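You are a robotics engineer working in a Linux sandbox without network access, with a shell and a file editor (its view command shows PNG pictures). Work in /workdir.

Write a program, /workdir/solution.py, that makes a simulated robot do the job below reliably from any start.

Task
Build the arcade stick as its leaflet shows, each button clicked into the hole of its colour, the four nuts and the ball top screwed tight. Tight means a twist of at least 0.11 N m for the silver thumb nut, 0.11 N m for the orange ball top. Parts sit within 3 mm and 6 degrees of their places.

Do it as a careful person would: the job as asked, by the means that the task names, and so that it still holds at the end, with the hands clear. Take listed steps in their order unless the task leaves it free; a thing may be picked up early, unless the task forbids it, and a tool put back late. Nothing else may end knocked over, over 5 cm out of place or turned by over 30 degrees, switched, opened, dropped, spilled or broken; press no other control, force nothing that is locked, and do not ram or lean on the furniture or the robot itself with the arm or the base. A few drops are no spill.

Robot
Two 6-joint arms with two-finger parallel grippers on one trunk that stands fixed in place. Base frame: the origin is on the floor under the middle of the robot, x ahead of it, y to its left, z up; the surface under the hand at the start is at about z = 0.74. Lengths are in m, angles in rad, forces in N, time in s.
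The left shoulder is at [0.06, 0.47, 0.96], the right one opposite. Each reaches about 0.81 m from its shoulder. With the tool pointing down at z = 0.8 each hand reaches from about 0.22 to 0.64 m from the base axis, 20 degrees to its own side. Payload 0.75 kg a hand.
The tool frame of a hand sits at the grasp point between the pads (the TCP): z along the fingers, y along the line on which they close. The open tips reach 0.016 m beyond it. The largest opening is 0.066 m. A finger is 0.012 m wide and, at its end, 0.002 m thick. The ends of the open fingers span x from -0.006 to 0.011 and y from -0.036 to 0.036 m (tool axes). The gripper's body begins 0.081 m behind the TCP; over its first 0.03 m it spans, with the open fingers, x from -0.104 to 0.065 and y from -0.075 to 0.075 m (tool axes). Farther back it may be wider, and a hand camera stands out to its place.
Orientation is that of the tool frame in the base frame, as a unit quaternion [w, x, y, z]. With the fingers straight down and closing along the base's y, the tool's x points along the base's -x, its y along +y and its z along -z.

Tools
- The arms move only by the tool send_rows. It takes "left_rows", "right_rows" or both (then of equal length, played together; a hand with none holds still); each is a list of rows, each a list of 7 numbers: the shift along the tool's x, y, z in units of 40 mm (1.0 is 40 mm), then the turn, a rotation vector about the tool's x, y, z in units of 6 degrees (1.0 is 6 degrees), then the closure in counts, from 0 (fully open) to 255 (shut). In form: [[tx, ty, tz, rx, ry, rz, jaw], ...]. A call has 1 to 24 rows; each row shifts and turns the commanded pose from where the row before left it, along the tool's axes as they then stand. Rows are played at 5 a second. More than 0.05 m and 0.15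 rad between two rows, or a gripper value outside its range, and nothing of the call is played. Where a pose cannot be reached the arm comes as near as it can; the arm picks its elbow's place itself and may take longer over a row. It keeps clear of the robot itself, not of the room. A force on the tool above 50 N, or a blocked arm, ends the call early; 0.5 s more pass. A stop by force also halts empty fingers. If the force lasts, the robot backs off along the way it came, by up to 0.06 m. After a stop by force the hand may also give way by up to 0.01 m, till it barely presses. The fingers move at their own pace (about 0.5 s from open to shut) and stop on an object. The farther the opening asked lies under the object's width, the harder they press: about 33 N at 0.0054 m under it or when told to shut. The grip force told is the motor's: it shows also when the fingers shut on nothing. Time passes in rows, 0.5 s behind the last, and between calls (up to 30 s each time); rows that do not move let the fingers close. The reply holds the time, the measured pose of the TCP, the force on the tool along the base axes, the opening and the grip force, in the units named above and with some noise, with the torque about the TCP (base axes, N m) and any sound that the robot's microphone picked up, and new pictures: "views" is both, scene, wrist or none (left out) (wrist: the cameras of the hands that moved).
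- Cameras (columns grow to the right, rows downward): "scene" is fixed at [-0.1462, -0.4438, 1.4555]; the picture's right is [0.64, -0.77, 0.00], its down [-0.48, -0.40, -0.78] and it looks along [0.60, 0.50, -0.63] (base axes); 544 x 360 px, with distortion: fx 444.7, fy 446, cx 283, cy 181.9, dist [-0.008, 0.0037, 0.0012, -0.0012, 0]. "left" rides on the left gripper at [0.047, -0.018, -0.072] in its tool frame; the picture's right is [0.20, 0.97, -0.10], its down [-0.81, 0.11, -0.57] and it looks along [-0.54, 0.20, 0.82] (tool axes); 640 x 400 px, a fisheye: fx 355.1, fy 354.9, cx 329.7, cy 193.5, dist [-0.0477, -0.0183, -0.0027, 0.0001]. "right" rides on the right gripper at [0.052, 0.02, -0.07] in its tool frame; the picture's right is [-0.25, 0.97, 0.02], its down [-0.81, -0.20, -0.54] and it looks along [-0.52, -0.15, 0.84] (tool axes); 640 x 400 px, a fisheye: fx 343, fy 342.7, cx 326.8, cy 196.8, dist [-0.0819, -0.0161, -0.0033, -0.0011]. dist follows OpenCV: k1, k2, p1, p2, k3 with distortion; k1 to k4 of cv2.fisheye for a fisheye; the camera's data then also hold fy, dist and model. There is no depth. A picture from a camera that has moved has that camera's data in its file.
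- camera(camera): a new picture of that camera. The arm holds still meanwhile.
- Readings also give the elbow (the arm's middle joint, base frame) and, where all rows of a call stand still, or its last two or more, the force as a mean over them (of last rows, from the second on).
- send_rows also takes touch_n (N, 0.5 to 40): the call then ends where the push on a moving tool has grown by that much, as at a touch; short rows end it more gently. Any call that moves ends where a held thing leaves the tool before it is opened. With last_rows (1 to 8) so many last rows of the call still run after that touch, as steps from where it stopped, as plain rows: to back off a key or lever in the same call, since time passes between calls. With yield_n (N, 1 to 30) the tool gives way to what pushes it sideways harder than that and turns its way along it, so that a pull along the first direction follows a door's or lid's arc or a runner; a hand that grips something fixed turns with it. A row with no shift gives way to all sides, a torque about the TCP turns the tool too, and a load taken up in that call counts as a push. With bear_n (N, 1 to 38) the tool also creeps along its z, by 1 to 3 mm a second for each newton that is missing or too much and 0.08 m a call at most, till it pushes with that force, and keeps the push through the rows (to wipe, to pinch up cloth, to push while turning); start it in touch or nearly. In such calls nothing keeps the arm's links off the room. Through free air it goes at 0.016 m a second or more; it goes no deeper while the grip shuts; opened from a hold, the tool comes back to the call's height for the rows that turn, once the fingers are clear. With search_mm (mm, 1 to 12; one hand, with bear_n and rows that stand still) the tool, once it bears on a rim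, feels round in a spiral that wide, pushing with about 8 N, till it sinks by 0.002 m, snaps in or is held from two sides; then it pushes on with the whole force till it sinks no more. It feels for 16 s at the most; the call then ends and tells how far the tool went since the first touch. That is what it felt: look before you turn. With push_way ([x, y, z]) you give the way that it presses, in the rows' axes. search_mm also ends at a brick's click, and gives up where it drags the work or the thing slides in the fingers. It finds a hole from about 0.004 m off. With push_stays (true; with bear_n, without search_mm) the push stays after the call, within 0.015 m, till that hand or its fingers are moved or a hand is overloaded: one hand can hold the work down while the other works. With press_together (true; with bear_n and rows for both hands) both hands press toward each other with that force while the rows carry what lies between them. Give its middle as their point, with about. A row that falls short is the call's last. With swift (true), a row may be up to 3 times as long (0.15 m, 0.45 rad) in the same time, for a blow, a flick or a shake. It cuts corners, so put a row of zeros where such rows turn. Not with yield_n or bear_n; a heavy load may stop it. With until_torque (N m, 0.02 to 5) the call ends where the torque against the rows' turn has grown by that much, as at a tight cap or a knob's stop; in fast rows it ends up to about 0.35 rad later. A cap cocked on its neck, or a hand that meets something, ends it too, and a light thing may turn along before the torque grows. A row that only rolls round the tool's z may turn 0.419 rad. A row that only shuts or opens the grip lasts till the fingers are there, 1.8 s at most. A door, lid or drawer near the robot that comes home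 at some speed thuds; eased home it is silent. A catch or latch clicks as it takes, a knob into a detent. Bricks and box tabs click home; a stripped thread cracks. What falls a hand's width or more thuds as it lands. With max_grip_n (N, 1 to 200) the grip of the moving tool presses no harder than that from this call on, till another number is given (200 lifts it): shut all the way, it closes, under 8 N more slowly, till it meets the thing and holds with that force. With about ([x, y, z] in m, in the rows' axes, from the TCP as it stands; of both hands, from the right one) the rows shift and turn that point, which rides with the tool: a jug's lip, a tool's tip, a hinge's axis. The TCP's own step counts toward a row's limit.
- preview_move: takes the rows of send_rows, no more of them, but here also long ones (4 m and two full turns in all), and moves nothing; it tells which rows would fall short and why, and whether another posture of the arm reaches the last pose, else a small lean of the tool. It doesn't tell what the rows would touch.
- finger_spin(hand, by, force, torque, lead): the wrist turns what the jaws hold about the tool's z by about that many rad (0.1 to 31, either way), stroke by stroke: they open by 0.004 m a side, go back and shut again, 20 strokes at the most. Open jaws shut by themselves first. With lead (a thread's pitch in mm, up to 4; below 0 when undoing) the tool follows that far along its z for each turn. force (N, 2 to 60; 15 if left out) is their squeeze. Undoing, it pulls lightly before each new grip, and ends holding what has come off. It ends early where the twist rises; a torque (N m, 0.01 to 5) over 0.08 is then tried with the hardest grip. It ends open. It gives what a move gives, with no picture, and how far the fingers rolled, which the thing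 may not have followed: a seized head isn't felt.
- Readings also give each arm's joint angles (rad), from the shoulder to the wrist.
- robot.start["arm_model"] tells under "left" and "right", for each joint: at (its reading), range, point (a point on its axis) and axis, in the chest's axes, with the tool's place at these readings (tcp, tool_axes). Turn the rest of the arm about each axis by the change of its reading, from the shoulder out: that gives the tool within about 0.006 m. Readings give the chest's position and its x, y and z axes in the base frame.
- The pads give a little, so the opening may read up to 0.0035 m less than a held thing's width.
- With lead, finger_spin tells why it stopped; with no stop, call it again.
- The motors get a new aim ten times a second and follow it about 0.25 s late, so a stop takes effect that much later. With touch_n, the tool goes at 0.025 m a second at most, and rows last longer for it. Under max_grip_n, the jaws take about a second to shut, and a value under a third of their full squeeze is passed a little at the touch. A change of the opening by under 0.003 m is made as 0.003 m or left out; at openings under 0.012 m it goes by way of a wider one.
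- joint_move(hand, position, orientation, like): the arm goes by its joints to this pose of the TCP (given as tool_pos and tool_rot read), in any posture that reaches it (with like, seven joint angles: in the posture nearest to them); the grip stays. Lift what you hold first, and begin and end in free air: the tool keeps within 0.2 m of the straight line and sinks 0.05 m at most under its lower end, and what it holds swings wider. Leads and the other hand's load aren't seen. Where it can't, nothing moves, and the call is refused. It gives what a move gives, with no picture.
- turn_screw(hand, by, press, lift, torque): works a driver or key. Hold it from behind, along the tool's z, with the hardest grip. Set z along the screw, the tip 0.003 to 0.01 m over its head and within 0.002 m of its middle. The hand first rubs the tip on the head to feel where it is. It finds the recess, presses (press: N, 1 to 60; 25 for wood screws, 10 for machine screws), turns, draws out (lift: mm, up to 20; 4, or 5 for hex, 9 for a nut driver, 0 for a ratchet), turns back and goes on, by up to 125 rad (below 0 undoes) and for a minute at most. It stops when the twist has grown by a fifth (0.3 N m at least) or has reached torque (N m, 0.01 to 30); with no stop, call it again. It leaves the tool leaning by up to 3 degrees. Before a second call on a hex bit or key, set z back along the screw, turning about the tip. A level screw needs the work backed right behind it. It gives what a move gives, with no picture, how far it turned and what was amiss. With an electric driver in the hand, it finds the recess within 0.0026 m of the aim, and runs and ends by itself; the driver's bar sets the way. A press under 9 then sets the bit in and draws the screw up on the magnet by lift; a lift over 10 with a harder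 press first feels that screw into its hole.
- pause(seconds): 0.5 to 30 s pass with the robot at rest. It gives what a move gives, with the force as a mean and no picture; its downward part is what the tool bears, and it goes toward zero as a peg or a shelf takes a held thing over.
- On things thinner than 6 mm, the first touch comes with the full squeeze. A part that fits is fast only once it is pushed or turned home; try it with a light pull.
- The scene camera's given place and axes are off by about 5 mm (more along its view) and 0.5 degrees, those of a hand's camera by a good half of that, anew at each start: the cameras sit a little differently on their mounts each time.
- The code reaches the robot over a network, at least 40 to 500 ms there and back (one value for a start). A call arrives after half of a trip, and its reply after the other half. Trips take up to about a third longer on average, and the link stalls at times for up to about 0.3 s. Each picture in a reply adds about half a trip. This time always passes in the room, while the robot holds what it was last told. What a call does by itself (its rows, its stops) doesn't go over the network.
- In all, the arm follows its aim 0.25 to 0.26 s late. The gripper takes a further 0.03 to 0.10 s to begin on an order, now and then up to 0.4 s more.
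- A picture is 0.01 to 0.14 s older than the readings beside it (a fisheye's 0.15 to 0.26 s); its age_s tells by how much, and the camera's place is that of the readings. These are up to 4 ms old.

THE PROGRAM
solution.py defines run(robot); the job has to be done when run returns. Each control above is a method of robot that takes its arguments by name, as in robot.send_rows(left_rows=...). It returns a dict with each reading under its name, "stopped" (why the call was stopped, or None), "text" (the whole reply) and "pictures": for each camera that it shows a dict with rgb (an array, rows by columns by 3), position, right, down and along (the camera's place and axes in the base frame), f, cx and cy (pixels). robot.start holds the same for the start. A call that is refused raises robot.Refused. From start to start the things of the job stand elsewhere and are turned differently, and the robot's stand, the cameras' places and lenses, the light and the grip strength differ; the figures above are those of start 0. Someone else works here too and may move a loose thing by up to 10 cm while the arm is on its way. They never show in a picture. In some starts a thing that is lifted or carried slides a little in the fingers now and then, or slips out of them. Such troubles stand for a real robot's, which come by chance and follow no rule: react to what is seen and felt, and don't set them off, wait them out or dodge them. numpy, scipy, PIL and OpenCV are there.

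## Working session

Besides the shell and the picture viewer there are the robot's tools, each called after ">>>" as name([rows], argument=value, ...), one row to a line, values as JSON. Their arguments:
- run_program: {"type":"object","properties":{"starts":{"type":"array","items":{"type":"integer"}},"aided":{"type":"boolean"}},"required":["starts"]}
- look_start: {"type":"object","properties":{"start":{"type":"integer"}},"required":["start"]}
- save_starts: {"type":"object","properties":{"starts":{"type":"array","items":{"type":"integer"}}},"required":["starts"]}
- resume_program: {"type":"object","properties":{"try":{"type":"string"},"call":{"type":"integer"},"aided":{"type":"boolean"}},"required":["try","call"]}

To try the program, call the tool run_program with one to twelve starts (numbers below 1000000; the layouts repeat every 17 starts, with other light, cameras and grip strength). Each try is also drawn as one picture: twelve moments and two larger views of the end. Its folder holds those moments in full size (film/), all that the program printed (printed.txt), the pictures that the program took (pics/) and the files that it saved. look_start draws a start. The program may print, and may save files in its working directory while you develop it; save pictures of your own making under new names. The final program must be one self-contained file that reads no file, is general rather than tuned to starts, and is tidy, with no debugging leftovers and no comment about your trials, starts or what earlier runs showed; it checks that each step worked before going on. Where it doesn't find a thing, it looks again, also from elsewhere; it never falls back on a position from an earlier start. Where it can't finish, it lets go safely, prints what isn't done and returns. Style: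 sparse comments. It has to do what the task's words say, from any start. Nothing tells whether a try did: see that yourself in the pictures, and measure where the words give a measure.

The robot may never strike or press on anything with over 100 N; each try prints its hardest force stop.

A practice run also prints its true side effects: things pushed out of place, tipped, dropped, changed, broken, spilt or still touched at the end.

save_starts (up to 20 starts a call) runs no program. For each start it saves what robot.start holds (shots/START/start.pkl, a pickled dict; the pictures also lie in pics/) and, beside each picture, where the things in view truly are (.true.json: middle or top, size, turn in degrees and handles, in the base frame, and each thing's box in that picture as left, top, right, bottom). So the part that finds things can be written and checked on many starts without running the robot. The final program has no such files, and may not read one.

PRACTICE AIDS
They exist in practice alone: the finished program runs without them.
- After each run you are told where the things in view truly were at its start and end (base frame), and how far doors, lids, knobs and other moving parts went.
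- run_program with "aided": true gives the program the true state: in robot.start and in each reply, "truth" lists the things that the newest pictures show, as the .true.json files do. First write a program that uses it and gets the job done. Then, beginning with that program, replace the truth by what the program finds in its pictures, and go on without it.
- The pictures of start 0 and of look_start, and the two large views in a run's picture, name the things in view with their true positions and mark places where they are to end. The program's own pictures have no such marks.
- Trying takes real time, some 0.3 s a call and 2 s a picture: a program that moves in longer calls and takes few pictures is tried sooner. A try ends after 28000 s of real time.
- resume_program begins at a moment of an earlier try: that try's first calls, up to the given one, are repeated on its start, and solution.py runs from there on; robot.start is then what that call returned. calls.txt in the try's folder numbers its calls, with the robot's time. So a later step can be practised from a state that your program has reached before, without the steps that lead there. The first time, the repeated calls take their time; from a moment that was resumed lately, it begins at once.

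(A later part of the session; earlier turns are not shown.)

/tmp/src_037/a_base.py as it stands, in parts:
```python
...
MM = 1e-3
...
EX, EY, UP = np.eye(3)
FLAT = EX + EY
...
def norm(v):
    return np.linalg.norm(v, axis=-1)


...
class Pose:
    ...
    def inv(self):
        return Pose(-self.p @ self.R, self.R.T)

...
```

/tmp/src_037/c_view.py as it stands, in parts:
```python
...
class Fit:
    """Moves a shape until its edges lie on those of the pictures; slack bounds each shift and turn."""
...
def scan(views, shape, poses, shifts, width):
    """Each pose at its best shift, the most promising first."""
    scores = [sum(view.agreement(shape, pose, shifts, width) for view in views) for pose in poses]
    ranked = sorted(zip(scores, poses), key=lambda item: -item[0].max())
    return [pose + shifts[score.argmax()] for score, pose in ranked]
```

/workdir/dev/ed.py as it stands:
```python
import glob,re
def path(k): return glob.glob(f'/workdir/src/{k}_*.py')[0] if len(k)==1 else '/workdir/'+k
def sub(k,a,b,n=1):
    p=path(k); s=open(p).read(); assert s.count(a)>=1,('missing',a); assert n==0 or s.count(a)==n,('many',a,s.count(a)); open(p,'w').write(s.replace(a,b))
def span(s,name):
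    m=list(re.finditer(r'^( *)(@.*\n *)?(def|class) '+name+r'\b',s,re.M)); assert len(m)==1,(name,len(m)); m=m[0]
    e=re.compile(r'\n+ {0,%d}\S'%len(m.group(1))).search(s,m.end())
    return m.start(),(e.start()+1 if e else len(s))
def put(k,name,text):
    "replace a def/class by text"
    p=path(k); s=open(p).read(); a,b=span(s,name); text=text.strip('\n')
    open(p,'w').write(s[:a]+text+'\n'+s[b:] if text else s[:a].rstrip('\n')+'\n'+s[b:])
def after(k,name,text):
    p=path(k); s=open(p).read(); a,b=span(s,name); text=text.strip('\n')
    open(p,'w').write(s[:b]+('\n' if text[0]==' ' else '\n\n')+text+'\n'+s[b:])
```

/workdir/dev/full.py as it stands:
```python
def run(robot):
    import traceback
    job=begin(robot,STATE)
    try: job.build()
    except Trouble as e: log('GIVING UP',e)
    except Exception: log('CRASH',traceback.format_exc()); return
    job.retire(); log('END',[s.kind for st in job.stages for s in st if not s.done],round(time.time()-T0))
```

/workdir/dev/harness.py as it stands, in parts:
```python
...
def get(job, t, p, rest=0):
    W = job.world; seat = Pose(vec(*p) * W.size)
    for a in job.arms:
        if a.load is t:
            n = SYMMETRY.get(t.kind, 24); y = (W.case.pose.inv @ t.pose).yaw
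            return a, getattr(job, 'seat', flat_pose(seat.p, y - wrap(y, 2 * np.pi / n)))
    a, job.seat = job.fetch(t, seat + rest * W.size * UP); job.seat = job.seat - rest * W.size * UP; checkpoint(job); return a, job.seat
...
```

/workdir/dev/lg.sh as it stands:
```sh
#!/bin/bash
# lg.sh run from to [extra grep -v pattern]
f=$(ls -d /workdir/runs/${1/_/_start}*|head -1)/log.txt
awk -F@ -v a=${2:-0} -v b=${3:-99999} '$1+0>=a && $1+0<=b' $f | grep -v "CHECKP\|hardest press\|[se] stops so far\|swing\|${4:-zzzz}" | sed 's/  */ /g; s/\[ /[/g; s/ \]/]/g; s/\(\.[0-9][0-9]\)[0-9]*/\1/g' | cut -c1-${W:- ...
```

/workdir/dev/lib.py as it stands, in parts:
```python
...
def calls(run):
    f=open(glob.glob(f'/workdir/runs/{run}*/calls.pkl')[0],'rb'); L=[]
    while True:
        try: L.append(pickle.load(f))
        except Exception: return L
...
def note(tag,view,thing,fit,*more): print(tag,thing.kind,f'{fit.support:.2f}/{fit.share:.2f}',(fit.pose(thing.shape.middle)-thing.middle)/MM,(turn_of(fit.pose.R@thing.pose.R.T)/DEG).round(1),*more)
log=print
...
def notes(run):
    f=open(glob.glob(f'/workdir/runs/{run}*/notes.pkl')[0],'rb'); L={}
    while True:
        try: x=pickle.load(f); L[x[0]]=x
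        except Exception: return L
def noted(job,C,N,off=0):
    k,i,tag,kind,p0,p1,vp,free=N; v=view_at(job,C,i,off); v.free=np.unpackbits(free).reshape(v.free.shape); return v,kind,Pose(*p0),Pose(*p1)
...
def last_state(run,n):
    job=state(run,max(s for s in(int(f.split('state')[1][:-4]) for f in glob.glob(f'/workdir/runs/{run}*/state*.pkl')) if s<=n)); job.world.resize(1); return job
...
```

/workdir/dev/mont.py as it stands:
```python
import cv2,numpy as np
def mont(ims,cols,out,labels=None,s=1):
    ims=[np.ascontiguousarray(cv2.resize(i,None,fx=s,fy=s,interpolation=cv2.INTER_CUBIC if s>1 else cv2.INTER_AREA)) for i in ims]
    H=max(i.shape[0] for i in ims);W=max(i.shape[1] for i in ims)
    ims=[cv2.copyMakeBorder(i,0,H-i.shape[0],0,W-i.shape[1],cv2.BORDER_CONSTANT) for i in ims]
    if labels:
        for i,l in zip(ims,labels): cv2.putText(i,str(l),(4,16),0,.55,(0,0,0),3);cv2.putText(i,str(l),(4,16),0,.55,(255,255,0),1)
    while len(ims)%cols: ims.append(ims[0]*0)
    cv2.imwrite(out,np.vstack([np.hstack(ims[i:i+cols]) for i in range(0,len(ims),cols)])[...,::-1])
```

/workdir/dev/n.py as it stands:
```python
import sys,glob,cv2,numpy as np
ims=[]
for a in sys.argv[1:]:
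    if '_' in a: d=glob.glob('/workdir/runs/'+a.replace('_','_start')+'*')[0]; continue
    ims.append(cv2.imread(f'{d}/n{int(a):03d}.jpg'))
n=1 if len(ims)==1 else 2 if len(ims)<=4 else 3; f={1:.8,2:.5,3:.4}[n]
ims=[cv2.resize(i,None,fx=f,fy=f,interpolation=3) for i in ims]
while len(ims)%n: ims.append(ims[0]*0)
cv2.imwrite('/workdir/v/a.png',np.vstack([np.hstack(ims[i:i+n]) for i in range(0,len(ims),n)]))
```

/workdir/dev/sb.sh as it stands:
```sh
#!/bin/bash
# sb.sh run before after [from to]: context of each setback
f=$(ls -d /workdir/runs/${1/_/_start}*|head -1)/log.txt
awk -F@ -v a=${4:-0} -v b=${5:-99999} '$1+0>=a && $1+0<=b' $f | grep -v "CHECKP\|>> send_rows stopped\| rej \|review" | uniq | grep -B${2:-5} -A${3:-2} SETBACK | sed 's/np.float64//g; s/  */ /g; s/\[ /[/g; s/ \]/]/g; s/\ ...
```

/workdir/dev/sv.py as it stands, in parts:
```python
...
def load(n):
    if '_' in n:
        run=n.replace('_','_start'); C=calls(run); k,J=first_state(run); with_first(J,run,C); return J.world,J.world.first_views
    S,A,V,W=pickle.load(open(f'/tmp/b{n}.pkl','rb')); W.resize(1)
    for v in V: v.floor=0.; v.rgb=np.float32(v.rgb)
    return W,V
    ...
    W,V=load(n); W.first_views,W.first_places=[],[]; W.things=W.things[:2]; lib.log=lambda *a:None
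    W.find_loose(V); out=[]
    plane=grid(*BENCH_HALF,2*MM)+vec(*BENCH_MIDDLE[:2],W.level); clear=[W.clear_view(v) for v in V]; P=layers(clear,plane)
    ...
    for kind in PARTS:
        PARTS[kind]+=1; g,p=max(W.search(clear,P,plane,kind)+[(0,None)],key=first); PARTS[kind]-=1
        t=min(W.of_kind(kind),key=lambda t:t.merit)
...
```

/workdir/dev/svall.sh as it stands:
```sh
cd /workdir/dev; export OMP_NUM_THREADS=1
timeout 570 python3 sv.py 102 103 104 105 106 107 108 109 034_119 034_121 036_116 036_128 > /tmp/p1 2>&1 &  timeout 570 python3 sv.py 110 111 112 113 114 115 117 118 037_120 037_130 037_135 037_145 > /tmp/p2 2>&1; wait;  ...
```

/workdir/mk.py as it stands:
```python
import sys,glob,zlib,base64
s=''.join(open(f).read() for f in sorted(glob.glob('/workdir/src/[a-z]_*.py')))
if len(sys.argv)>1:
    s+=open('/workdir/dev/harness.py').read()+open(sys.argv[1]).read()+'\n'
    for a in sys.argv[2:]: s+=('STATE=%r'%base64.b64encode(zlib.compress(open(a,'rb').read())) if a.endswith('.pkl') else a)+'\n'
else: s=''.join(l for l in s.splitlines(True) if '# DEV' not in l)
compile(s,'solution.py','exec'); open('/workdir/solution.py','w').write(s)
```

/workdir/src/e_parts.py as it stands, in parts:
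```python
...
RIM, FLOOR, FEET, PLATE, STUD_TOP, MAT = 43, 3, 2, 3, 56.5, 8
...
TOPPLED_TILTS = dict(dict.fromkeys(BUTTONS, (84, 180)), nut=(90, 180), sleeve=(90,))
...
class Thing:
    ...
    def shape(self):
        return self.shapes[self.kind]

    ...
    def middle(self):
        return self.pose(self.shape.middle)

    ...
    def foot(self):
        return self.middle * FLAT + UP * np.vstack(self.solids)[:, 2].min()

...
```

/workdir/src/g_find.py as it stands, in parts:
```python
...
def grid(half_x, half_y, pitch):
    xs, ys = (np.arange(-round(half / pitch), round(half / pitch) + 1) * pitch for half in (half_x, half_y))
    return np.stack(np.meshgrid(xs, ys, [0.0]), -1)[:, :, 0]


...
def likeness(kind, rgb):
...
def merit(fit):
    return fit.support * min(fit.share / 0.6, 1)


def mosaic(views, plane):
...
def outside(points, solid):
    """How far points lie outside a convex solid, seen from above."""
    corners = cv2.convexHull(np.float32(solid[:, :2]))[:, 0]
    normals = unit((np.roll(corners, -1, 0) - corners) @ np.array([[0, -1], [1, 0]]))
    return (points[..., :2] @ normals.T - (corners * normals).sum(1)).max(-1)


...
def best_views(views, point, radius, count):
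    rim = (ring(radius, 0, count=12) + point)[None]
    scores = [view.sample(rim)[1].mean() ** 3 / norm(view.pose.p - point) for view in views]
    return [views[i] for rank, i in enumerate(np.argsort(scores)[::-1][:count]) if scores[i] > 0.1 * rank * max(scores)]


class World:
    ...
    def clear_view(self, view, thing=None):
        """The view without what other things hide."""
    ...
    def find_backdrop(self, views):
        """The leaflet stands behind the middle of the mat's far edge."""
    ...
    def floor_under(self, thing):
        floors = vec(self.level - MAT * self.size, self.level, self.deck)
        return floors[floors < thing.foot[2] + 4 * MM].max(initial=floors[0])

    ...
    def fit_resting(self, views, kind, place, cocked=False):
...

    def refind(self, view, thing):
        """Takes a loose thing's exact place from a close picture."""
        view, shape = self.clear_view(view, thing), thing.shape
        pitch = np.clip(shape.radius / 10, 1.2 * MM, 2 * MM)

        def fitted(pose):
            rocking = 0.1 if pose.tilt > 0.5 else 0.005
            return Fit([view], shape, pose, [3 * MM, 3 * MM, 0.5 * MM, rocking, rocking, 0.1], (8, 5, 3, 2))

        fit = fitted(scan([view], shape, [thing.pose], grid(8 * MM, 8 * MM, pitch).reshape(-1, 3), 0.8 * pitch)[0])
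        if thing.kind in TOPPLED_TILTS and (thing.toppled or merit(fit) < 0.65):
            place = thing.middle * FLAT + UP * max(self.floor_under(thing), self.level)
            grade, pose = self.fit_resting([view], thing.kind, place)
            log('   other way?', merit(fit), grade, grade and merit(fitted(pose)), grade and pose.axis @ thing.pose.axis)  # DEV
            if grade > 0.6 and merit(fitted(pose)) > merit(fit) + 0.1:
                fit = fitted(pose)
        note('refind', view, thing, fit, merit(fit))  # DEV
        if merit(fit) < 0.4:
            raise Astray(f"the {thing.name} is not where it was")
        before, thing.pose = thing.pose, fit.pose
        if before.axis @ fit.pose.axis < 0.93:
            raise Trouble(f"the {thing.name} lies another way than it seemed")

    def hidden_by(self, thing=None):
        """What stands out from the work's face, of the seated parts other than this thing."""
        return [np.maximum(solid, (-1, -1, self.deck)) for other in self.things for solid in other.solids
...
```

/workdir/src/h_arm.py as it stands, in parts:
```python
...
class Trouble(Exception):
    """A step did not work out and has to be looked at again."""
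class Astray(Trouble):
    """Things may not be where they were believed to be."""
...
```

View /workdir/v/a.png

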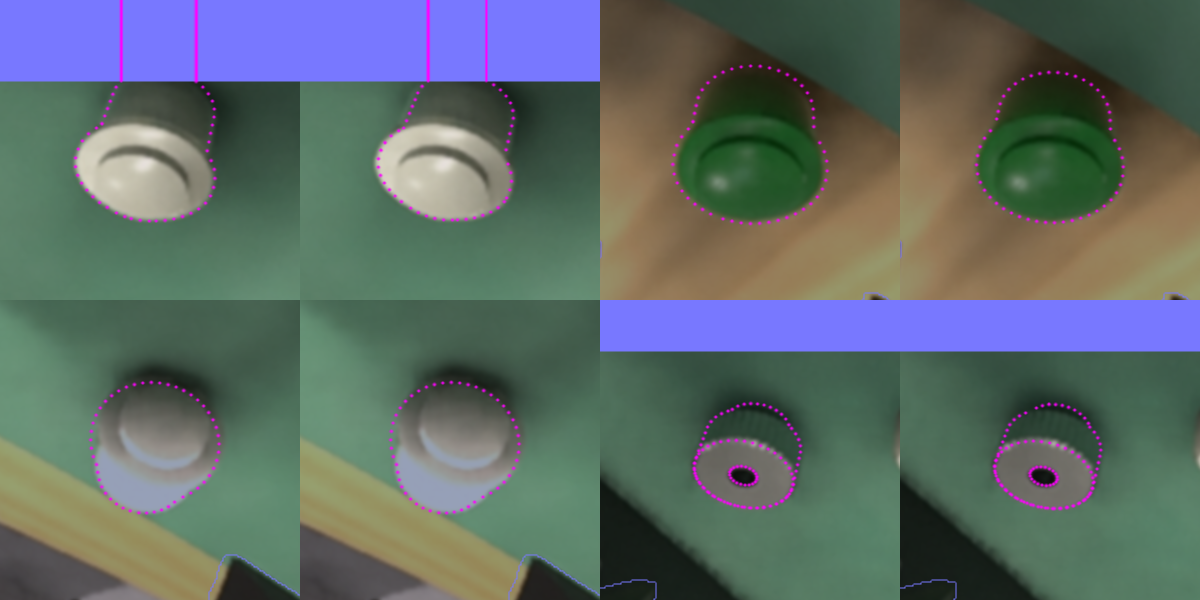

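```bash
cd /workdir/dev && export OMP_NUM_THREADS=1; sed -i 's/    W.find_loose(V); out=\[\]/    W.find_backdrop(V); W.find_loose(V); out=[]/; s/max(W.search(clear,P,plane,kind)+\[(0,None)\],key=first)/max([f for f in W.search(clear,P,plane,kind) if f[0] and W.vacant(Thing(kind,f[1],W.shapes).foot,kind)]+[(0,None)],key=first)/' sv.py; cat > t11.py <<'EOF'
from sv import *
for n in sys.argv[1:]:
  W,V0=load(n); T=W.things[2:]; W.things=W.things[:2]; V=[W.clear_view(v) for v in V0]; out=[]; W.find_backdrop(V0); Z=[]
  plane = W.ground + UP * W.level; mat = ndimage.binary_opening(likeness("mat", mosaic(V0, plane)) > 0.7, iterations=5); mat &= (abs(W.case.pose.inv(plane)[..., :2]) < (0.42, 0.26)).all(-1); P=W.backdrop.inv(plane[mat]); 
  for t in T:
    if t.kind in('washer','board','ball'): continue
    views = best_views(V, t.middle, min(t.shape.radius, 0.02), 4)
    f=Fit(views,t.shape,t.pose,RESTING_SLACK*(1,1,4,1,1,1),(5,3,2)); z0=(t.foot[2]-W.level)/MM; z1=(Thing(t.kind,f.pose,W.shapes).foot[2]-W.level)/MM
    d=outside(t.middle,plane[mat])/MM; fl=0 if d<0 else -MAT*W.scale; Z.append((z0-fl,z1-fl))
    if max(abs(z0-fl),abs(z1-fl))>2: out.append(f"{t.kind}{'_'*int(t.toppled)} d{d:.0f} {z0:.1f}>{z1:.1f}")
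  print(n[-3:],(np.ptp(P,axis=0)[:2]/W.size).round(),np.median(Z,0).round(1),np.std(Z,0).round(1),' | '.join(out),flush=True)
EOF
(python3 t11.py 034_119 034_121 036_116 036_128 105 108 106 107 > /tmp/p1 2>&1 & python3 t11.py 037_120 037_130 037_135 037_145 112 117 115 110 > /tmp/p2 2>&1; wait); cat /tmp/p1 /tmp/p2; python3 - <<'EOF'
import json,glob
for s in (14,1000):
    T={}
    for f in glob.glob(f'/workdir/shots/{s}/pics/*.true.json'):
        d=json.load(open(f)); d=d if isinstance(d,list) else d.get('things',d)
        for t in d: T[(t['name'],tuple(t['centre']))]=t
    print([(t['centre'],t['tilt'],t['foot_top_z']) for t in T.values() if 'nut' in t['name']])
EOF
```

```text
119 [380. 761.] [0.3 0.3] [0.3 0.6] 
121 [373. 758.] [1. 1.] [1.9 1.9] lever d15 -0.0>0.0 | red d18 -5.5>-6.0 | blue d86 -5.0>-5.4 | white d27 -5.4>-5.6
116 [373. 797.] [0.4 0.4] [1.8 1.8] green d-8 -6.6>-6.2
128 [372. 797.] [0.4 0.4] [2. 2.] green d-8 -7.3>-7.1
105 [380. 761.] [ 0.4 -0. ] [1.1 1.2] yellow d-79 1.6>2.0 | sleeve d10 -5.0>-5.3
108 [378. 794.] [0.2 0.2] [1.9 2.4] green d-9 -7.2>-8.8
106 [373. 828.] [0.4 0.6] [0.7 0.7] yellow d17 -5.2>-5.7
107 [377. 770.] [1.2 1.8] [2.4 2.6] red d-75 2.5>3.0 | green d-11 2.4>3.1 | blue d2 1.9>2.5 | white d-46 2.2>2.8
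120 [372. 758.] [0.7 0.6] [0.8 0.8] green d59 -5.3>-7.4
130 [373. 760.] [0.4 0.4] [1.7 2. ] green d19 -3.8>-3.6 | green_ d24 -4.1>-4.1 | blue d41 -3.6>-3.5 | white_ d30 -4.7>-5.4 | sleeve_ d386 -2.9>-2.1 | nut d-81 0.0>-2.2
135 [389. 762.] [0.6 0.2] [1.  1.3] red d-18 1.8>2.2 | red_ d-121 -1.9>-2.3 | blue d-8 1.8>2.2
145 [372. 796.] [ 0.  -0.3] [2.4 2.7] lever d-119 -1.3>-2.4 | green d-116 0.8>2.4 | green d-7 -5.6>-6.5 | white_ d-8 -7.6>-7.6
112 [372. 760.] [0.2 0.4] [0.7 0.8] yellow d-40 1.6>2.0
117 [374. 816.] [-0.1  0. ] [0.7 0.6] lever d-32 -2.2>-0.6
115 [371. 757.] [0.1 0.2] [2.2 2.1] yellow d0 0.6>0.8 | green d69 -4.3>-6.2 | green d31 -5.2>-5.9
110 [373. 770.] [0.5 0.6] [2.3 2.5] yellow d18 0.9>1.5
[([0.347, 0.354, 0.738], 11, [0.729, 0.747]), ([0.371, 0.237, 0.744], 0, [0.738, 0.751]), ([0.395, 0.259, 0.744], 0, [0.738, 0.751]), ([0.417, 0.213, 0.744], 0, [0.738, 0.751])]
[([0.349, 0.354, 0.738], 13, [0.729, 0.747]), ([0.371, 0.237, 0.744], 0, [0.738, 0.751]), ([0.395, 0.259, 0.744], 0, [0.738, 0.751]), ([0.417, 0.213, 0.744], 0, [0.738, 0.751])]
```

```bash
cd /workdir && export OMP_NUM_THREADS=1; cat > /tmp/e6.py <<'EOF'
import sys; sys.path.insert(0,'/workdir/dev')
from ed import *
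put('g','refind','''
    def refind(self, view, thing):
        """Takes a loose thing's exact place from a close picture; another height or posture has to fit clearly better."""
        view, shape = self.clear_view(view, thing), thing.shape
        pitch = np.clip(shape.radius / 10, 1.2 * MM, 2 * MM)

        def fitted(pose, sinking):
            rocking = 0.1 if pose.tilt > 0.5 else 0.005
            return Fit([view], shape, pose, [3 * MM, 3 * MM, sinking, rocking, rocking, 0.1], (8, 5, 3, 2))

        fit = fitted(scan([view], shape, [thing.pose], grid(8 * MM, 8 * MM, pitch).reshape(-1, 3), 0.8 * pitch)[0], 0.5 * MM)
        rivals = [fitted(fit.pose, 3 * MM)]
        if thing.kind in TOPPLED_TILTS and (thing.toppled or merit(fit) < 0.65):
            place = thing.middle * FLAT + UP * max(self.floor_under(thing), self.level)
            grade, pose = self.fit_resting([view], thing.kind, place)
            rivals += [fitted(pose, 0.5 * MM)] if grade > 0.6 else []
        if max(map(merit, rivals)) > merit(fit) + 0.05: log('   rivals', merit(fit), [(round(merit(r), 2), round(float(r.pose(shape.middle)[2] - thing.middle[2]) / MM, 1)) for r in rivals])  # DEV
        fit = max([fit] + [rival for rival in rivals if merit(rival) > merit(fit) + 0.1], key=merit)
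        note('refind', view, thing, fit, merit(fit))  # DEV
        if merit(fit) < 0.4:
            raise Astray(f"the {thing.name} is not where it was")
        before, thing.pose = thing.pose, fit.pose
        if before.axis @ fit.pose.axis < 0.93:
            raise Trouble(f"the {thing.name} lies another way than it seemed")
''')
EOF
python3 /tmp/e6.py; cd dev; cat > rf.py <<'EOF'
"replay logged refinds"
from lib import *
import lib
for run in sys.argv[1:]:
    run=run.replace('_','_start'); C=calls(run); N=notes(run); out=[]
    for k,n in N.items():
        if n[2]!='refind': continue
        job=last_state(run,n[1]); W=job.world; v,kind,p0,p1=noted(job,C,n); v.floor=0; W.clear_view=lambda v,t:v
        o=[]; lib.log=lambda *a:o.append('%.2f %s'%(a[1],a[2])); lib.note=lambda tag,view,thing,fit,g:o.append('d%.1f'%(norm(fit.pose(thing.shape.middle)-p1(thing.shape.middle))/MM))
        try: W.refind(v,Thing(kind,p0,W.shapes))
        except Trouble as e: o.append(type(e).__name__)
        if len(o)>1: out.append(f"#{k}{kind}{'_'*int(p0.tilt>.5)} z{(Thing(kind,p0,W.shapes).foot[2]-W.level)/MM:.1f} "+' '.join(o).replace('np.float64',''))
    print(run,' | '.join(out))
EOF
(python3 rf.py 036_116 036_128 037_120 > /tmp/p1 2>&1 & python3 rf.py 037_130 037_135 037_145 > /tmp/p2 2>&1; wait); cat /tmp/p1 /tmp/p2
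```

```text
036_start116 #13lever z0.0 d0.0 Astray | #34red_ z46.0 d0.0 Astray | #58green_ z-0.2 0.46 [(0.71, 2.5)] d2.4 | #61green_ z0.0 0.72 [(0.77, -1.0), (0.75, -1.1)] d0.0
036_start128 #42yellow z-0.1 d0.0 Astray | #50yellow_ z0.2 0.64 [(0.68, -1.9), (0.69, -1.8)] d0.0 | #53green z0.2 d0.0 Astray
037_start120 
037_start130 #51yellow z0.7 d0.0 Astray | #60green z-3.1 0.59 [(0.74, -5.1), (0.78, -5.4)] d6.8 | #61green z-3.6 d0.0 Astray | #97sleeve_ z0.0 0.71 [(0.62, 2.7), (0.81, -1.8)] d0.0 | #106sleeve z0.0 0.12 [(0.14, 1.3), (0.66, -16.4)] d16.5 Trouble | #110sleeve z0.0 d0.0 Astray
037_start135 #23nut z-0.3 0.47 [(0.46, -1.8), (0.52, -3.4)] d0.4 | #54yellow z1.7 0.83 [(0.88, -3.9)] d0.0 | #83white z1.6 0.56 [(0.66, -3.6), (0.67, -4.3)] d5.8
037_start145 #57red z1.1 0.05 [(0.14, 6.3)] d0.0 Astray | #99washer z8.1 0.64 [(0.71, 1.7)] d0.0 | #101washer z8.6 0.49 [(0.55, -6.0)] d0.0 | #102washer z8.3 0.64 [(0.73, -5.8)] d0.0 | #103washer z7.6 0.65 [(0.75, -5.5)] d5.3 | #104washer z7.1 0.60 [(0.68, -5.1)] d0.0 | #105washer z6.7 0.76 [(0.83, -4.7)] d0.0
```

```bash
cd /workdir
python3 mk.py dev/full.py && python3 -m pyflakes solution.py 2>/dev/null | head
```

```text
(no output)
```

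>>> run_program(starts=[122,132,133,124])

```text
start 122: the program ran to its end; ended at 2137 s after 1088 calls; force stops 0; side effects: none; picture: runs/038_start122/film.png
truly, at the start (base frame, m): encoder board middle [0.552, -0.181, 0.75], turned -135.0 degrees; lever unit middle [0.642, 0.069, 0.776], turned 112.0 degrees; control panel middle [0.521, 0.374, 0.752], turned 173.0 degrees; shaft sleeve middle [0.293, -0.042, 0.745], turned -6.0 degrees; dust washer middle [0.379, 0.121, 0.746], turned -109.0 degrees; silver thumb nut middle [0.318, 0.142, 0.738], turned -96.0 degrees; silver thumb nut middle [0.332, 0.306, 0.737], turned -150.0 degrees; silver thumb nut middle [0.462, 0.282, 0.744], turned -35.0 degrees; silver thumb nut middle [0.413, 0.142, 0.744], turned 166.0 degrees; red arcade button middle [0.5, -0.297, 0.743], turned 167.0 degrees; red arcade button middle [0.332, -0.032, 0.751], turned -50.0 degrees; yellow arcade button middle [0.396, -0.034, 0.751], turned 180.0 degrees; yellow arcade button middle [0.469, -0.142, 0.751], turned -156.0 degrees; green arcade button middle [0.301, -0.151, 0.751], turned 11.0 degrees; green arcade button middle [0.325, -0.262, 0.743], turned 74.0 degrees; blue arcade button middle [0.355, -0.242, 0.744], turned 176.0 degrees
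truly, at the end (base frame, m): control panel middle [0.51, 0.14, 0.781], turned -92.0 degrees; shaft sleeve middle [0.512, 0.208, 0.793], turned 58.0 degrees; dust washer middle [0.511, 0.208, 0.783], turned -40.0 degrees; silver thumb nut middle [0.453, 0.245, 0.789], turned 94.0 degrees; silver thumb nut middle [0.445, 0.041, 0.789], turned 175.0 degrees; silver thumb nut middle [0.566, 0.036, 0.789], turned -82.0 degrees; silver thumb nut middle [0.574, 0.241, 0.789], turned -29.0 degrees; red arcade button middle [0.485, 0.16, 0.777], turned -135.0 degrees; red arcade button middle [0.52, 0.158, 0.777], turned -53.0 degrees; yellow arcade button middle [0.53, 0.124, 0.777], turned -170.0 degrees; yellow arcade button middle [0.495, 0.126, 0.777], turned -112.0 degrees; green arcade button middle [0.529, 0.091, 0.777], turned 37.0 degrees; green arcade button middle [0.494, 0.092, 0.777], turned 112.0 degrees; blue arcade button middle [0.489, 0.059, 0.777], turned -53.0 degrees; blue arcade button middle [0.524, 0.058, 0.777], turned 101.0 degrees; small start button middle [0.565, 0.106, 0.777], turned -162.0 degrees
Setback: the case is not where it was
Setback: the nut lies another way than it seemed
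Setback: the nut is not on its thread
Setback: the left arm: stopped in row 15 (left hand): the held thing left the tool; the commanded pose is now the measured one
Setback: the left arm: stopped in row 6 (left hand): the held thing left the tool; the commanded pose is now the measured one
Setback: the left arm: stopped in row 6 (left hand): the held thing left the tool; the commanded pose is now the measured one
Setback: the left arm: stopped in row 7 (left hand): the held thing left the tool; the commanded pose is now the measured one
Setback: the left arm: stopped in row 7 (left hand): the held thing left the tool; the commanded pose is now the measured one
Setback: the ball is not on its thread
Setback: the left arm: stopped in row 8 (left hand): the held thing left the tool; the commanded pose is now the measured one
Setback: the left arm: stopped in row 9 (left hand): the held thing left the tool; the commanded pose is now the measured one
Setback: the left arm: stopped in row 4 (left hand): the held thing left the tool; the commanded pose is now the measured one
Setback: the left arm: stopped in row 3 (left hand): the held thing left the tool; the commanded pose is now the measured one
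Setback: the left arm: stopped in row 4 (left hand): the held thing left the tool; the commanded pose is now the measured one

start 132: the program ran to its end; ended at 1195 s after 578 calls; force stops 0; side effects: none; picture: runs/038_start132/film.png
truly, at the start (base frame, m): encoder board middle [0.538, -0.313, 0.758], turned -104.0 degrees; lever unit middle [0.644, -0.13, 0.784], turned -21.0 degrees; control panel middle [0.572, 0.24, 0.759], turned 160.0 degrees; shaft sleeve middle [0.324, -0.104, 0.76], turned 63.0 degrees; dust washer middle [0.394, 0.002, 0.753], turned -111.0 degrees; silver thumb nut middle [0.384, 0.109, 0.752], turned 146.0 degrees; silver thumb nut middle [0.357, 0.01, 0.752], turned -67.0 degrees; silver thumb nut middle [0.506, 0.147, 0.752], turned -44.0 degrees; silver thumb nut middle [0.428, 0.091, 0.752], turned -123.0 degrees; red arcade button middle [0.469, -0.408, 0.751], turned -106.0 degrees; red arcade button middle [0.375, -0.205, 0.758], turned -151.0 degrees; yellow arcade button middle [0.302, -0.166, 0.758], turned 35.0 degrees; yellow arcade button middle [0.421, -0.38, 0.751], turned -8.0 degrees; green arcade button middle [0.343, -0.358, 0.751], turned 66.0 degrees; green arcade button middle [0.262, -0.375, 0.751], turned 18.0 degrees; blue arcade button middle [0.301, -0.219, 0.758], turned -171.0 degrees
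truly, at the end (base frame, m): encoder board middle [0.529, -0.042, 0.76], turned -104.0 degrees; lever unit middle [0.553, 0.056, 0.788], turned -14.0 degrees; control panel middle [0.572, 0.24, 0.759], turned 160.0 degrees; shaft sleeve middle [0.324, -0.104, 0.76], turned 63.0 degrees; dust washer middle [0.394, 0.002, 0.753], turned -111.0 degrees; silver thumb nut middle [0.384, 0.109, 0.752], turned 146.0 degrees; silver thumb nut middle [0.357, 0.01, 0.752], turned -67.0 degrees; silver thumb nut middle [0.506, 0.147, 0.752], turned -44.0 degrees; silver thumb nut middle [0.428, 0.091, 0.752], turned -123.0 degrees; red arcade button middle [0.469, -0.408, 0.751], turned -106.0 degrees; red arcade button middle [0.375, -0.205, 0.758], turned -151.0 degrees; yellow arcade button middle [0.302, -0.166, 0.758], turned 35.0 degrees; yellow arcade button middle [0.421, -0.38, 0.751], turned -8.0 degrees; green arcade button middle [0.343, -0.358, 0.751], turned 66.0 degrees; green arcade button middle [0.262, -0.375, 0.751], turned 18.0 degrees; blue arcade button middle [0.301, -0.219, 0.758], turned -171.0 degrees
Setback: the case is not where it was
Setback: the case is not where it was
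Setback: the lever does not sit in its place
Setback: the case is not where it was
Setback: the case is not where it was
Setback: the case is not where it was
Setback: the case is not where it was
Setback: the case is not where it was
Setback: the case is not where it was
Setback: the case is not where it was
Setback: the case is not where it was

start 133: the program ran to its end; ended at 1870 s after 955 calls; force stops 0; side effects: none; picture: runs/038_start133/film.png
truly, at the start (base frame, m): encoder board middle [0.481, -0.222, 0.751], turned -139.0 degrees; lever unit middle [0.569, -0.135, 0.777], turned -72.0 degrees; control panel middle [0.523, 0.347, 0.753], turned 178.0 degrees; shaft sleeve middle [0.3, 0.107, 0.753], turned 156.0 degrees; dust washer middle [0.346, 0.11, 0.746], turned 91.0 degrees; silver thumb nut middle [0.347, 0.354, 0.738], turned -60.0 degrees; silver thumb nut middle [0.371, 0.237, 0.744], turned 58.0 degrees; silver thumb nut middle [0.395, 0.259, 0.744], turned -140.0 degrees; silver thumb nut middle [0.417, 0.214, 0.744], turned 97.0 degrees; red arcade button middle [0.211, -0.249, 0.744], turned 16.0 degrees; red arcade button middle [0.541, -0.23, 0.751], turned -140.0 degrees; yellow arcade button middle [0.262, -0.182, 0.751], turned 40.0 degrees; yellow arcade button middle [0.375, -0.163, 0.751], turned 169.0 degrees; green arcade button middle [0.373, -0.272, 0.744], turned 120.0 degrees; green arcade button middle [0.274, -0.02, 0.751], turned 129.0 degrees; blue arcade button middle [0.353, -0.073, 0.751], turned -125.0 degrees
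truly, at the end (base frame, m): control panel middle [0.485, 0.097, 0.782], turned -107.0 degrees; dust washer middle [0.505, 0.163, 0.784], turned 172.0 degrees; silver thumb nut middle [0.396, 0.014, 0.79], turned -166.0 degrees; silver thumb nut middle [0.575, 0.179, 0.79], turned -112.0 degrees; silver thumb nut middle [0.514, -0.022, 0.79], turned -161.0 degrees; silver thumb nut middle [0.457, 0.215, 0.79], turned -24.0 degrees; red arcade button middle [0.465, 0.123, 0.778], turned -107.0 degrees; red arcade button middle [0.5, 0.113, 0.778], turned -39.0 degrees; yellow arcade button middle [0.466, 0.087, 0.778], turned -57.0 degrees; yellow arcade button middle [0.501, 0.077, 0.778], turned 84.0 degrees; green arcade button middle [0.456, 0.054, 0.778], turned -72.0 degrees; green arcade button middle [0.491, 0.044, 0.778], turned -154.0 degrees; blue arcade button middle [0.477, 0.012, 0.778], turned -141.0 degrees; blue arcade button middle [0.443, 0.023, 0.778], turned -55.0 degrees; small start button middle [0.53, 0.05, 0.778], turned 37.0 degrees; orange ball top middle [0.505, 0.162, 0.828], turned 138.0 degrees
Setback: the board is not where it was
Setback: the left arm: stopped in row 15 (left hand): the held thing left the tool; the commanded pose is now the measured one

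start 124: the program ran to its end; ended at 1684 s after 843 calls; force stops 0; side effects: none; picture: runs/038_start124/film.png
truly, at the start (base frame, m): encoder board middle [0.519, -0.206, 0.761], turned -101.0 degrees; lever unit middle [0.624, 0.03, 0.789], turned -129.0 degrees; control panel middle [0.525, 0.379, 0.763], turned 149.0 degrees; shaft sleeve middle [0.36, -0.006, 0.763], turned -3.0 degrees; dust washer middle [0.351, 0.122, 0.756], turned 86.0 degrees; silver thumb nut middle [0.374, 0.17, 0.754], turned 138.0 degrees; silver thumb nut middle [0.334, 0.285, 0.754], turned 28.0 degrees; silver thumb nut middle [0.413, 0.282, 0.754], turned -178.0 degrees; silver thumb nut middle [0.381, 0.254, 0.754], turned 81.0 degrees; red arcade button middle [0.466, -0.194, 0.762], turned 97.0 degrees; red arcade button middle [0.324, 0.215, 0.762], turned 141.0 degrees; yellow arcade button middle [0.305, 0.071, 0.762], turned -134.0 degrees; yellow arcade button middle [0.298, -0.194, 0.762], turned -85.0 degrees; green arcade button middle [0.47, -0.262, 0.762], turned 150.0 degrees; green arcade button middle [0.404, -0.243, 0.762], turned 147.0 degrees; blue arcade button middle [0.238, -0.201, 0.762], turned 115.0 degrees
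truly, at the end (base frame, m): control panel middle [0.5, 0.118, 0.794], turned -101.0 degrees; shaft sleeve middle [0.514, 0.189, 0.807], turned 14.0 degrees; dust washer middle [0.514, 0.189, 0.796], turned 157.0 degrees; silver thumb nut middle [0.585, 0.215, 0.802], turned -22.0 degrees; silver thumb nut middle [0.457, 0.239, 0.802], turned -143.0 degrees; silver thumb nut middle [0.544, -0.001, 0.802], turned 67.0 degrees; silver thumb nut middle [0.417, 0.023, 0.802], turned -149.0 degrees; red arcade button middle [0.476, 0.143, 0.79], turned 105.0 degrees; red arcade button middle [0.513, 0.136, 0.79], turned 140.0 degrees; yellow arcade button middle [0.518, 0.098, 0.79], turned -119.0 degrees; yellow arcade button middle [0.481, 0.105, 0.79], turned -65.0 degrees; green arcade button middle [0.512, 0.063, 0.79], turned 91.0 degrees; green arcade button middle [0.475, 0.07, 0.79], turned 70.0 degrees; blue arcade button middle [0.464, 0.035, 0.79], turned -21.0 degrees; blue arcade button middle [0.501, 0.028, 0.79], turned 8.0 degrees; small start button middle [0.552, 0.074, 0.79], turned -127.0 degrees
```

```bash
cd /workdir; tail -qn1 runs/038*/log.txt; W=130 dev/lg.sh 038_132 40 230 " at \|rej\|rose" | head -50; dev/sb.sh 038_122 4 3 0 330
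```

```text
1088@2137 END ['ball'] 4131
843@1684 END [] 3855
578@1195 END ['lever', 'panel', 'nut', 'nut', 'nut', 'nut', 'red', 'red', 'yellow', 'yellow', 'green', 'green', 'blue', 'blue', 'white', 'sleeve', 'washer', 'ball'] 1454
955@1870 END [] 4087
45@85 survey 20 0.93 [array([0.09, -0.21, 0.13, -0.14, -1.14, 1.17]), array([-0.44, -0.21, 0.25, 1.32, -1.32, 0.51])]
45@85 LEG board right 24 True [542.35 -312.57 753.34] [532.86 -41.35 754.94] 1.82
47@102 #1 refind board 0.88/0.97 [-0.36 0.16 0.16] [0.1 0.1 0.1] 0.87
50@108 gripped board 26.9 28.01 [-0.79 -1.45 0.62]
53@111 #2 hold board 0.80/0.81 [-0.48 -0.94 -0.3] [-0. 0. 0.] 0.79 0.79
55@115 #3 hold board 0.81/0.81 [-0.04 -0.04 -0.04] [-0. 0. 0.] 0.81 0.81
55@115 #4 work case 0.73/0.39 [0.2 0.1 -0.21] [0.1 0. -0.1]
69@144 #5 work case 0.62/0.61 [-0.45 0.65 -0.04] [-0.1 0. 0.]
69@144 #6 inspect board 0.78/1.00 [0.2 -0.28 0.45] [0.3 0.7 0.4]
69@144 LEG lever right 40 True [648.72 -129.12 745.07] [557.21 57.22 750.09] 8.38
71@149 #7 refind lever 0.81/0.89 [-0.02 0.4 -0.35] [-0.2 -0.2 0.1] 0.81
77@159 gripped lever 7.0 8.40 [2.39 -0.04 1.75]
80@162 #8 hold lever 0.73/0.89 [-0.61 -0.17 0.4] [-0.1 0. 0.1] 0.73 0.74
82@166 #9 hold lever 0.59/0.89 [-0.35 -0.63 -1.] [0.1 0.1 2.4] 0.58 0.64
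82@166 #10 work case 0.59/0.49 [0.09 -0.47 0.09] [-0. -0.1 -0.3]
96@197 #11 work case 0.38/0.22 [-0.4 -0.18 -0.1] [-0.1 -0. 0.3]
96@197 SETBACK the case is not where it was
142@288 review case 0.78 0.78 [0.25 -0.29 0.14]
142@288 review panel 0.91 0.85 [0.1 -0.13 0.07]
142@288 fallen? lever []
142@288 looked around [] 20
144@297 #12 work case 0.40/0.05 [-0.13 -0.05 -0.01] [-0. 0. 0.1]
144@297 SETBACK the case is not where it was
190@387 review case 0.80 0.81 [-0.43 -0.09 -0.47]
190@387 review panel 0.92 0.83 [-0.31 0.27 -0.13]
190@387 fallen? lever []
190@387 looked around [] 20
192@396 #13 work case 0.48/0.06 [0.13 0.03 0.54] [0. 0. -0.1]
192@396 #14 inspect lever 0.82/0.53 [2.65 -3.61 -5.02] [-2.7 -6.5 -0.2]
192@396 SETBACK the lever does not sit in its place
97@184 at [-0.49 0.49 0.49]
98@189 at [1.15 -0.37 -2.46]
99@190 at [0.82 1.17 -9.64]
102@194 #14 work case 0.42/0.21 [0.47 -0.49 -0.17] [0. -0.1 -0.]
102@194 SETBACK the case is not where it was
148@276 fallen? lever []
148@276 looked around [] 20
150@288 #15 work case 0.52/0.06 [-0.01 0.24 -0.59] [0. -0. -0.2]
--
286@556 #25 work panel 0.92/0.56 [2.16 -0.05 0.24] [-0. -0.1 -0.6]
286@556 LEG nut left 8 True [318.08 141.89 730.48] [593.35 222.14 787.92] 0.87
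288@561 rivals 0.32 [(0.2, 14.5), (0.56, 0.8)]
288@561 #26 refind nut 0.56/1.00 [1.56 0.19 0.79] [93.3 -50. -104.3] 0.55
288@561 SETBACK the nut lies another way than it seemed
289@563 LEG nut left 8 True [414.66 143. 738.44] [593.35 222.14 787.92] 0.98
291@567 #27 refind nut 0.66/1.00 [-0.07 0.09 0.25] [0. -0. -3.8] 0.65
294@572 gripped nut 16.8 17.69 [0.45 0.71 0.36]
```

```bash
cd /workdir && python3 dev/n.py 038_132 10 11 12 14
```

```text
(no output)
```

View /workdir/v/a.png

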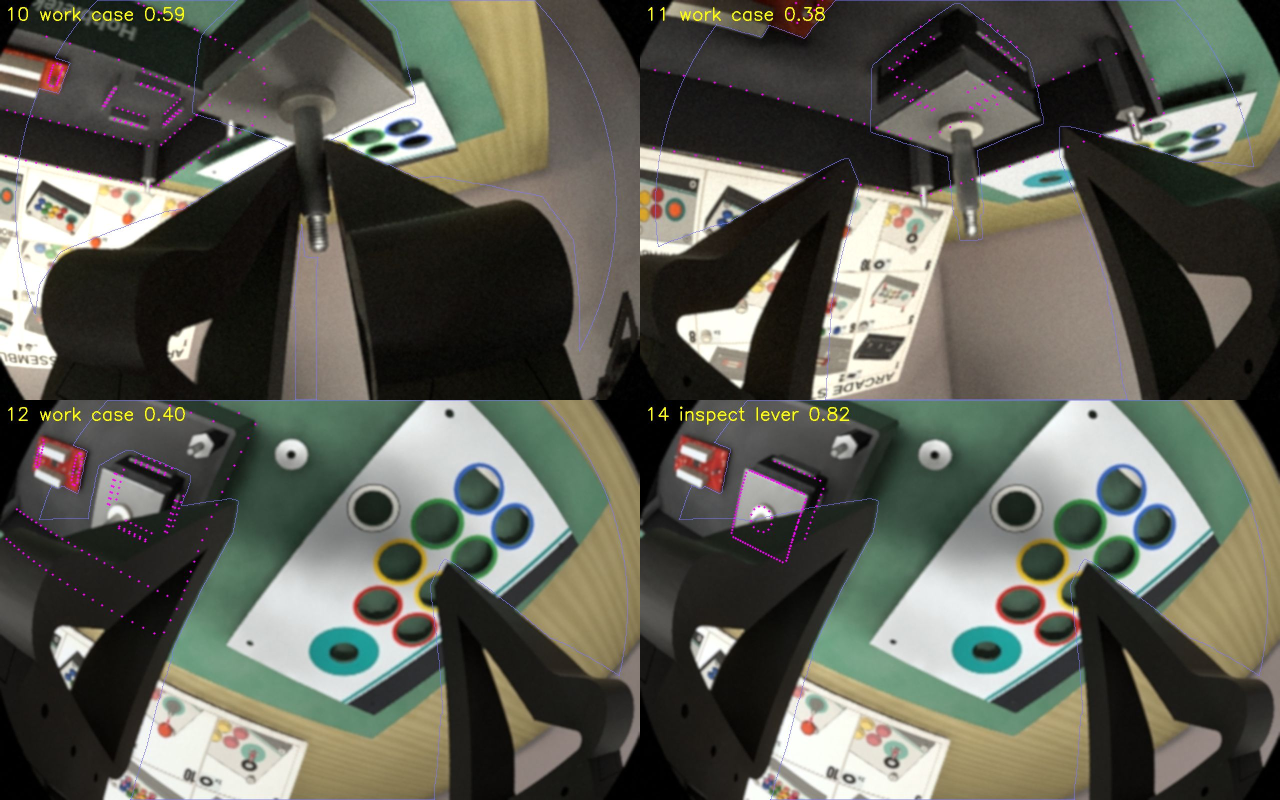

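```bash
cd /workdir && f=runs/038_start122/log.txt; grep -n SETBACK $f | cut -c1-70; fm(){ sed 's/np.float64//g; s/  */ /g; s/\[ /[/g; s/ \]/]/g; s/\(\.[0-9][0-9]\)[0-9]*/\1/g' | grep -v ">> \|CHECKP\| rej \|review" | cut -c1-125; }; n=$(grep -n "nut is not on" $f | head -1 | cut -d: -f1); sed -n "$((n-22)),$((n+12))p" $f | fm; echo; n=$(grep -n "LEG ball" $f | head -1 | cut -d: -f1); sed -n "$n,\$p" $f | fm | head -90
```

```text
38:102@194 SETBACK the case is not where it was
144:288@561 SETBACK the nut lies another way than it seemed
252:452@918 SETBACK the nut is not on its thread
548:951@1868 SETBACK the left arm: stopped in row 15 (left hand): the 
552:962@1892 SETBACK the left arm: stopped in row 6 (left hand): the h
556:972@1910 SETBACK the left arm: stopped in row 6 (left hand): the h
562:982@1935 SETBACK the left arm: stopped in row 7 (left hand): the h
566:993@1955 SETBACK the left arm: stopped in row 7 (left hand): the h
569:1000@1968 SETBACK the ball is not on its thread
576:1051@2066 SETBACK the left arm: stopped in row 8 (left hand): the 
580:1059@2083 SETBACK the left arm: stopped in row 9 (left hand): the 
584:1070@2103 SETBACK the left arm: stopped in row 4 (left hand): the 
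588:1077@2116 SETBACK the left arm: stopped in row 3 (left hand): the 
592:1084@2129 SETBACK the left arm: stopped in row 4 (left hand): the 
421@858 swing 36.44 1.6 [0.54 0.66 0.21] 33.7 0.11 [-2.49 1.87]
422@859 swing 36.44 2.0 [0.81 0.51 0.39] 33.0 0.1 [-2.49 1.87]
423@860 swing 36.44 2.4 [0.96 0.37 0.39] 33.4 0.1 [-2.49 1.87]
424@861 swing 36.44 2.8 [0.92 -0.1 0.49] 32.9 0.11 [-2.49 1.87]
425@862 swing 36.44 3.2 [0.63 -0.23 0.51] 32.9 0.21 [-2.49 1.87]
426@863 swing 36.44 3.6 [0.66 -0.15 0.4] 33.1 0.43 [-2.49 1.87]
427@864 swing 36.44 3.7 [-0.24 -0.36 0.44] 32.6 0.34 [-2.49 1.87]
430@868 #36 work panel 0.94/0.33 [1.63 -1.37 0.39] [0. -0. -0.4]
430@868 LEG nut left -56 True [326.1 141.35 737.4] [474.57 238.07 788.26] 7.02
433@876 #37 refind nut 0.66/1.00 [0.23 1.6 0.57] [-5.6 0.4 1.3] 0.66
436@882 gripped nut 16.1 17.69 [-0.44 -1.8 -0.28]
437@883 rose [1.55 -3.32 22.31]
439@884 #38 hold nut 0.52/0.67 [0.52 0.3 0.34] [-0. -0. -0.8] 0.52 0.50
442@891 #39 hold nut 0.64/0.75 [0.21 -0.03 -0.61] [-1.4 2.6 -0.2] 0.56 0.64
442@891 #40 work panel 0.89/0.81 [0.17 -1.13 0.01] [-0.2 -0. -0.1]
444@895 at [-0.86 -0.21 3.17]
445@896 at [-1.8 0.49 -3.32]
445@896 at [-1.8 0.49 -3.32]
446@898 at [-0.69 0.08 -3.31]
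446@898 at [-0.69 0.08 -3.31]
447@900 STROKES left 0.0 5.76
452@918 SETBACK the nut is not on its thread
499@1002 fallen? nut [((0.56), [508.0, 70.0, 781.0], 89)]
499@1002 looked around [('nut', [440.0, 225.0, 752.0], 179)] 20
499@1002 LEG nut left 135 False [440.35 224.72 751.92] [409.26 286.65 746.86] 12.39
502@1019 #41 refind nut 0.75/1.00 [-0.35 -0.96 -0.29] [-0.5 1.4 1.8] 0.75
506@1026 gripped nut 16.1 17.69 [0.91 0.26 0.11]
507@1027 rose [0.71 -0.84 18.69]
509@1028 #42 hold nut 0.59/0.74 [0.4 -0.02 -0.08] [0. 0. 0.1] 0.59 0.44
511@1034 #43 hold nut 0.60/0.73 [0.39 0.97 0.26] [0. -0. -0.4] 0.59 0.57
511@1034 bare 1.0 1.0

912@1775 LEG ball left 0 True [385.06 73.5 738.9] [529.8 194.74 815.67] 0.27
914@1779 #110 refind ball 0.96/1.00 [-0.31 -0.04 0.24] [0. 0. -1.5] 0.96
918@1785 gripped ball 30.8 31.84 [-0.31 0.02 0.44]
919@1786 rose [-0.4 1.05 18.35]
921@1787 #111 hold ball 0.92/0.70 [-0.4 0.2 0.54] [-0. -0. -0.1] 0.92 0.90
923@1791 #112 hold ball 0.92/0.70 [-0.13 0.07 -0.11] [-0. -0. -0.2] 0.92 0.92
923@1791 #113 work panel 0.81/0.22 [0.05 -0.18 0.18] [-0. -0. 0.]
926@1796 at [-0.28 0.02 3.71]
927@1797 at [-0.33 0.41 0.13]
928@1802 at [-1.71 1.24 -4.12]
929@1804 at [-1.54 1.19 -4.13]
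929@1804 at [-1.54 1.19 -4.13]
930@1806 STROKES left 0.0 5.65
935@1819 swing 0.0 5.65 [-0.28 -0.45 -0.12] 8.6 0.15 [-0.18 -0.13]
936@1823 back [1.7 -1.11 -3.32]
939@1830 swing 5.65 5.65 [0.06 -0.74 0.17] 8.9 0.12 [-0.17 0.23]
940@1834 back [-1.35 -0.9 -0.8]
942@1839 swing 11.31 5.65 [-0.06 -0.01 -0.08] 8.7 0.11 [0.03 0.9]
943@1843 back [-0.45 0.75 -0.57]
945@1849 swing 16.96 5.65 [-0.22 -0.36 -0.19] 8.2 0.1 [-0.45 0.57]
946@1853 back [-0.26 0.68 1.03]
948@1858 swing 22.61 5.65 [-0.67 -0.11 0.22] 8.2 0.14 [-0.34 0.92]
949@1862 back [-0.03 -0.11 -2.39]
951@1868 SETBACK the left arm: stopped in row 15 (left hand): the held thing left the tool; the commanded pose is now the mea
952@1870 STROKES left 0.0 5.65
962@1892 SETBACK the left arm: stopped in row 6 (left hand): the held thing left the tool; the commanded pose is now the meas
963@1893 STROKES left 0.0 5.65
972@1910 SETBACK the left arm: stopped in row 6 (left hand): the held thing left the tool; the commanded pose is now the meas
973@1912 STROKES left 0.0 5.65
979@1926 swing 28.27 5.65 [3.09 -0.7 0.49] 8.0 0.31 [-0.55 -0.4]
980@1930 back [-0.52 1.27 0.81]
982@1935 SETBACK the left arm: stopped in row 7 (left hand): the held thing left the tool; the commanded pose is now the meas
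983@1937 STROKES left 0.0 5.65
993@1955 SETBACK the left arm: stopped in row 7 (left hand): the held thing left the tool; the commanded pose is now the meas
994@1957 STROKES left 0.0 5.65
1000@1968 SETBACK the ball is not on its thread
1047@2052 fallen? ball [((1.17), [520.0, 203.0, 812.0], 0)]
1047@2052 looked around [('ball', [520.0, 203.0, 812.0], 0)] 20
1047@2052 STROKES left 0.0 5.65
1051@2066 SETBACK the left arm: stopped in row 8 (left hand): the held thing left the tool; the commanded pose is now the mea
1052@2068 STROKES left 0.0 5.65
1059@2083 SETBACK the left arm: stopped in row 9 (left hand): the held thing left the tool; the commanded pose is now the mea
1060@2085 STROKES left 0.0 5.65
1070@2103 SETBACK the left arm: stopped in row 4 (left hand): the held thing left the tool; the commanded pose is now the mea
1071@2105 STROKES left 0.0 5.65
1077@2116 SETBACK the left arm: stopped in row 3 (left hand): the held thing left the tool; the commanded pose is now the mea
1078@2118 STROKES left 0.0 5.65
1084@2129 SETBACK the left arm: stopped in row 4 (left hand): the held thing left the tool; the commanded pose is now the mea
1084@2129 GIVING UP the left arm: stopped in row 4 (left hand): the held thing left the tool; the commanded pose is now the m
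1088@2137 END ['ball'] 4131
```

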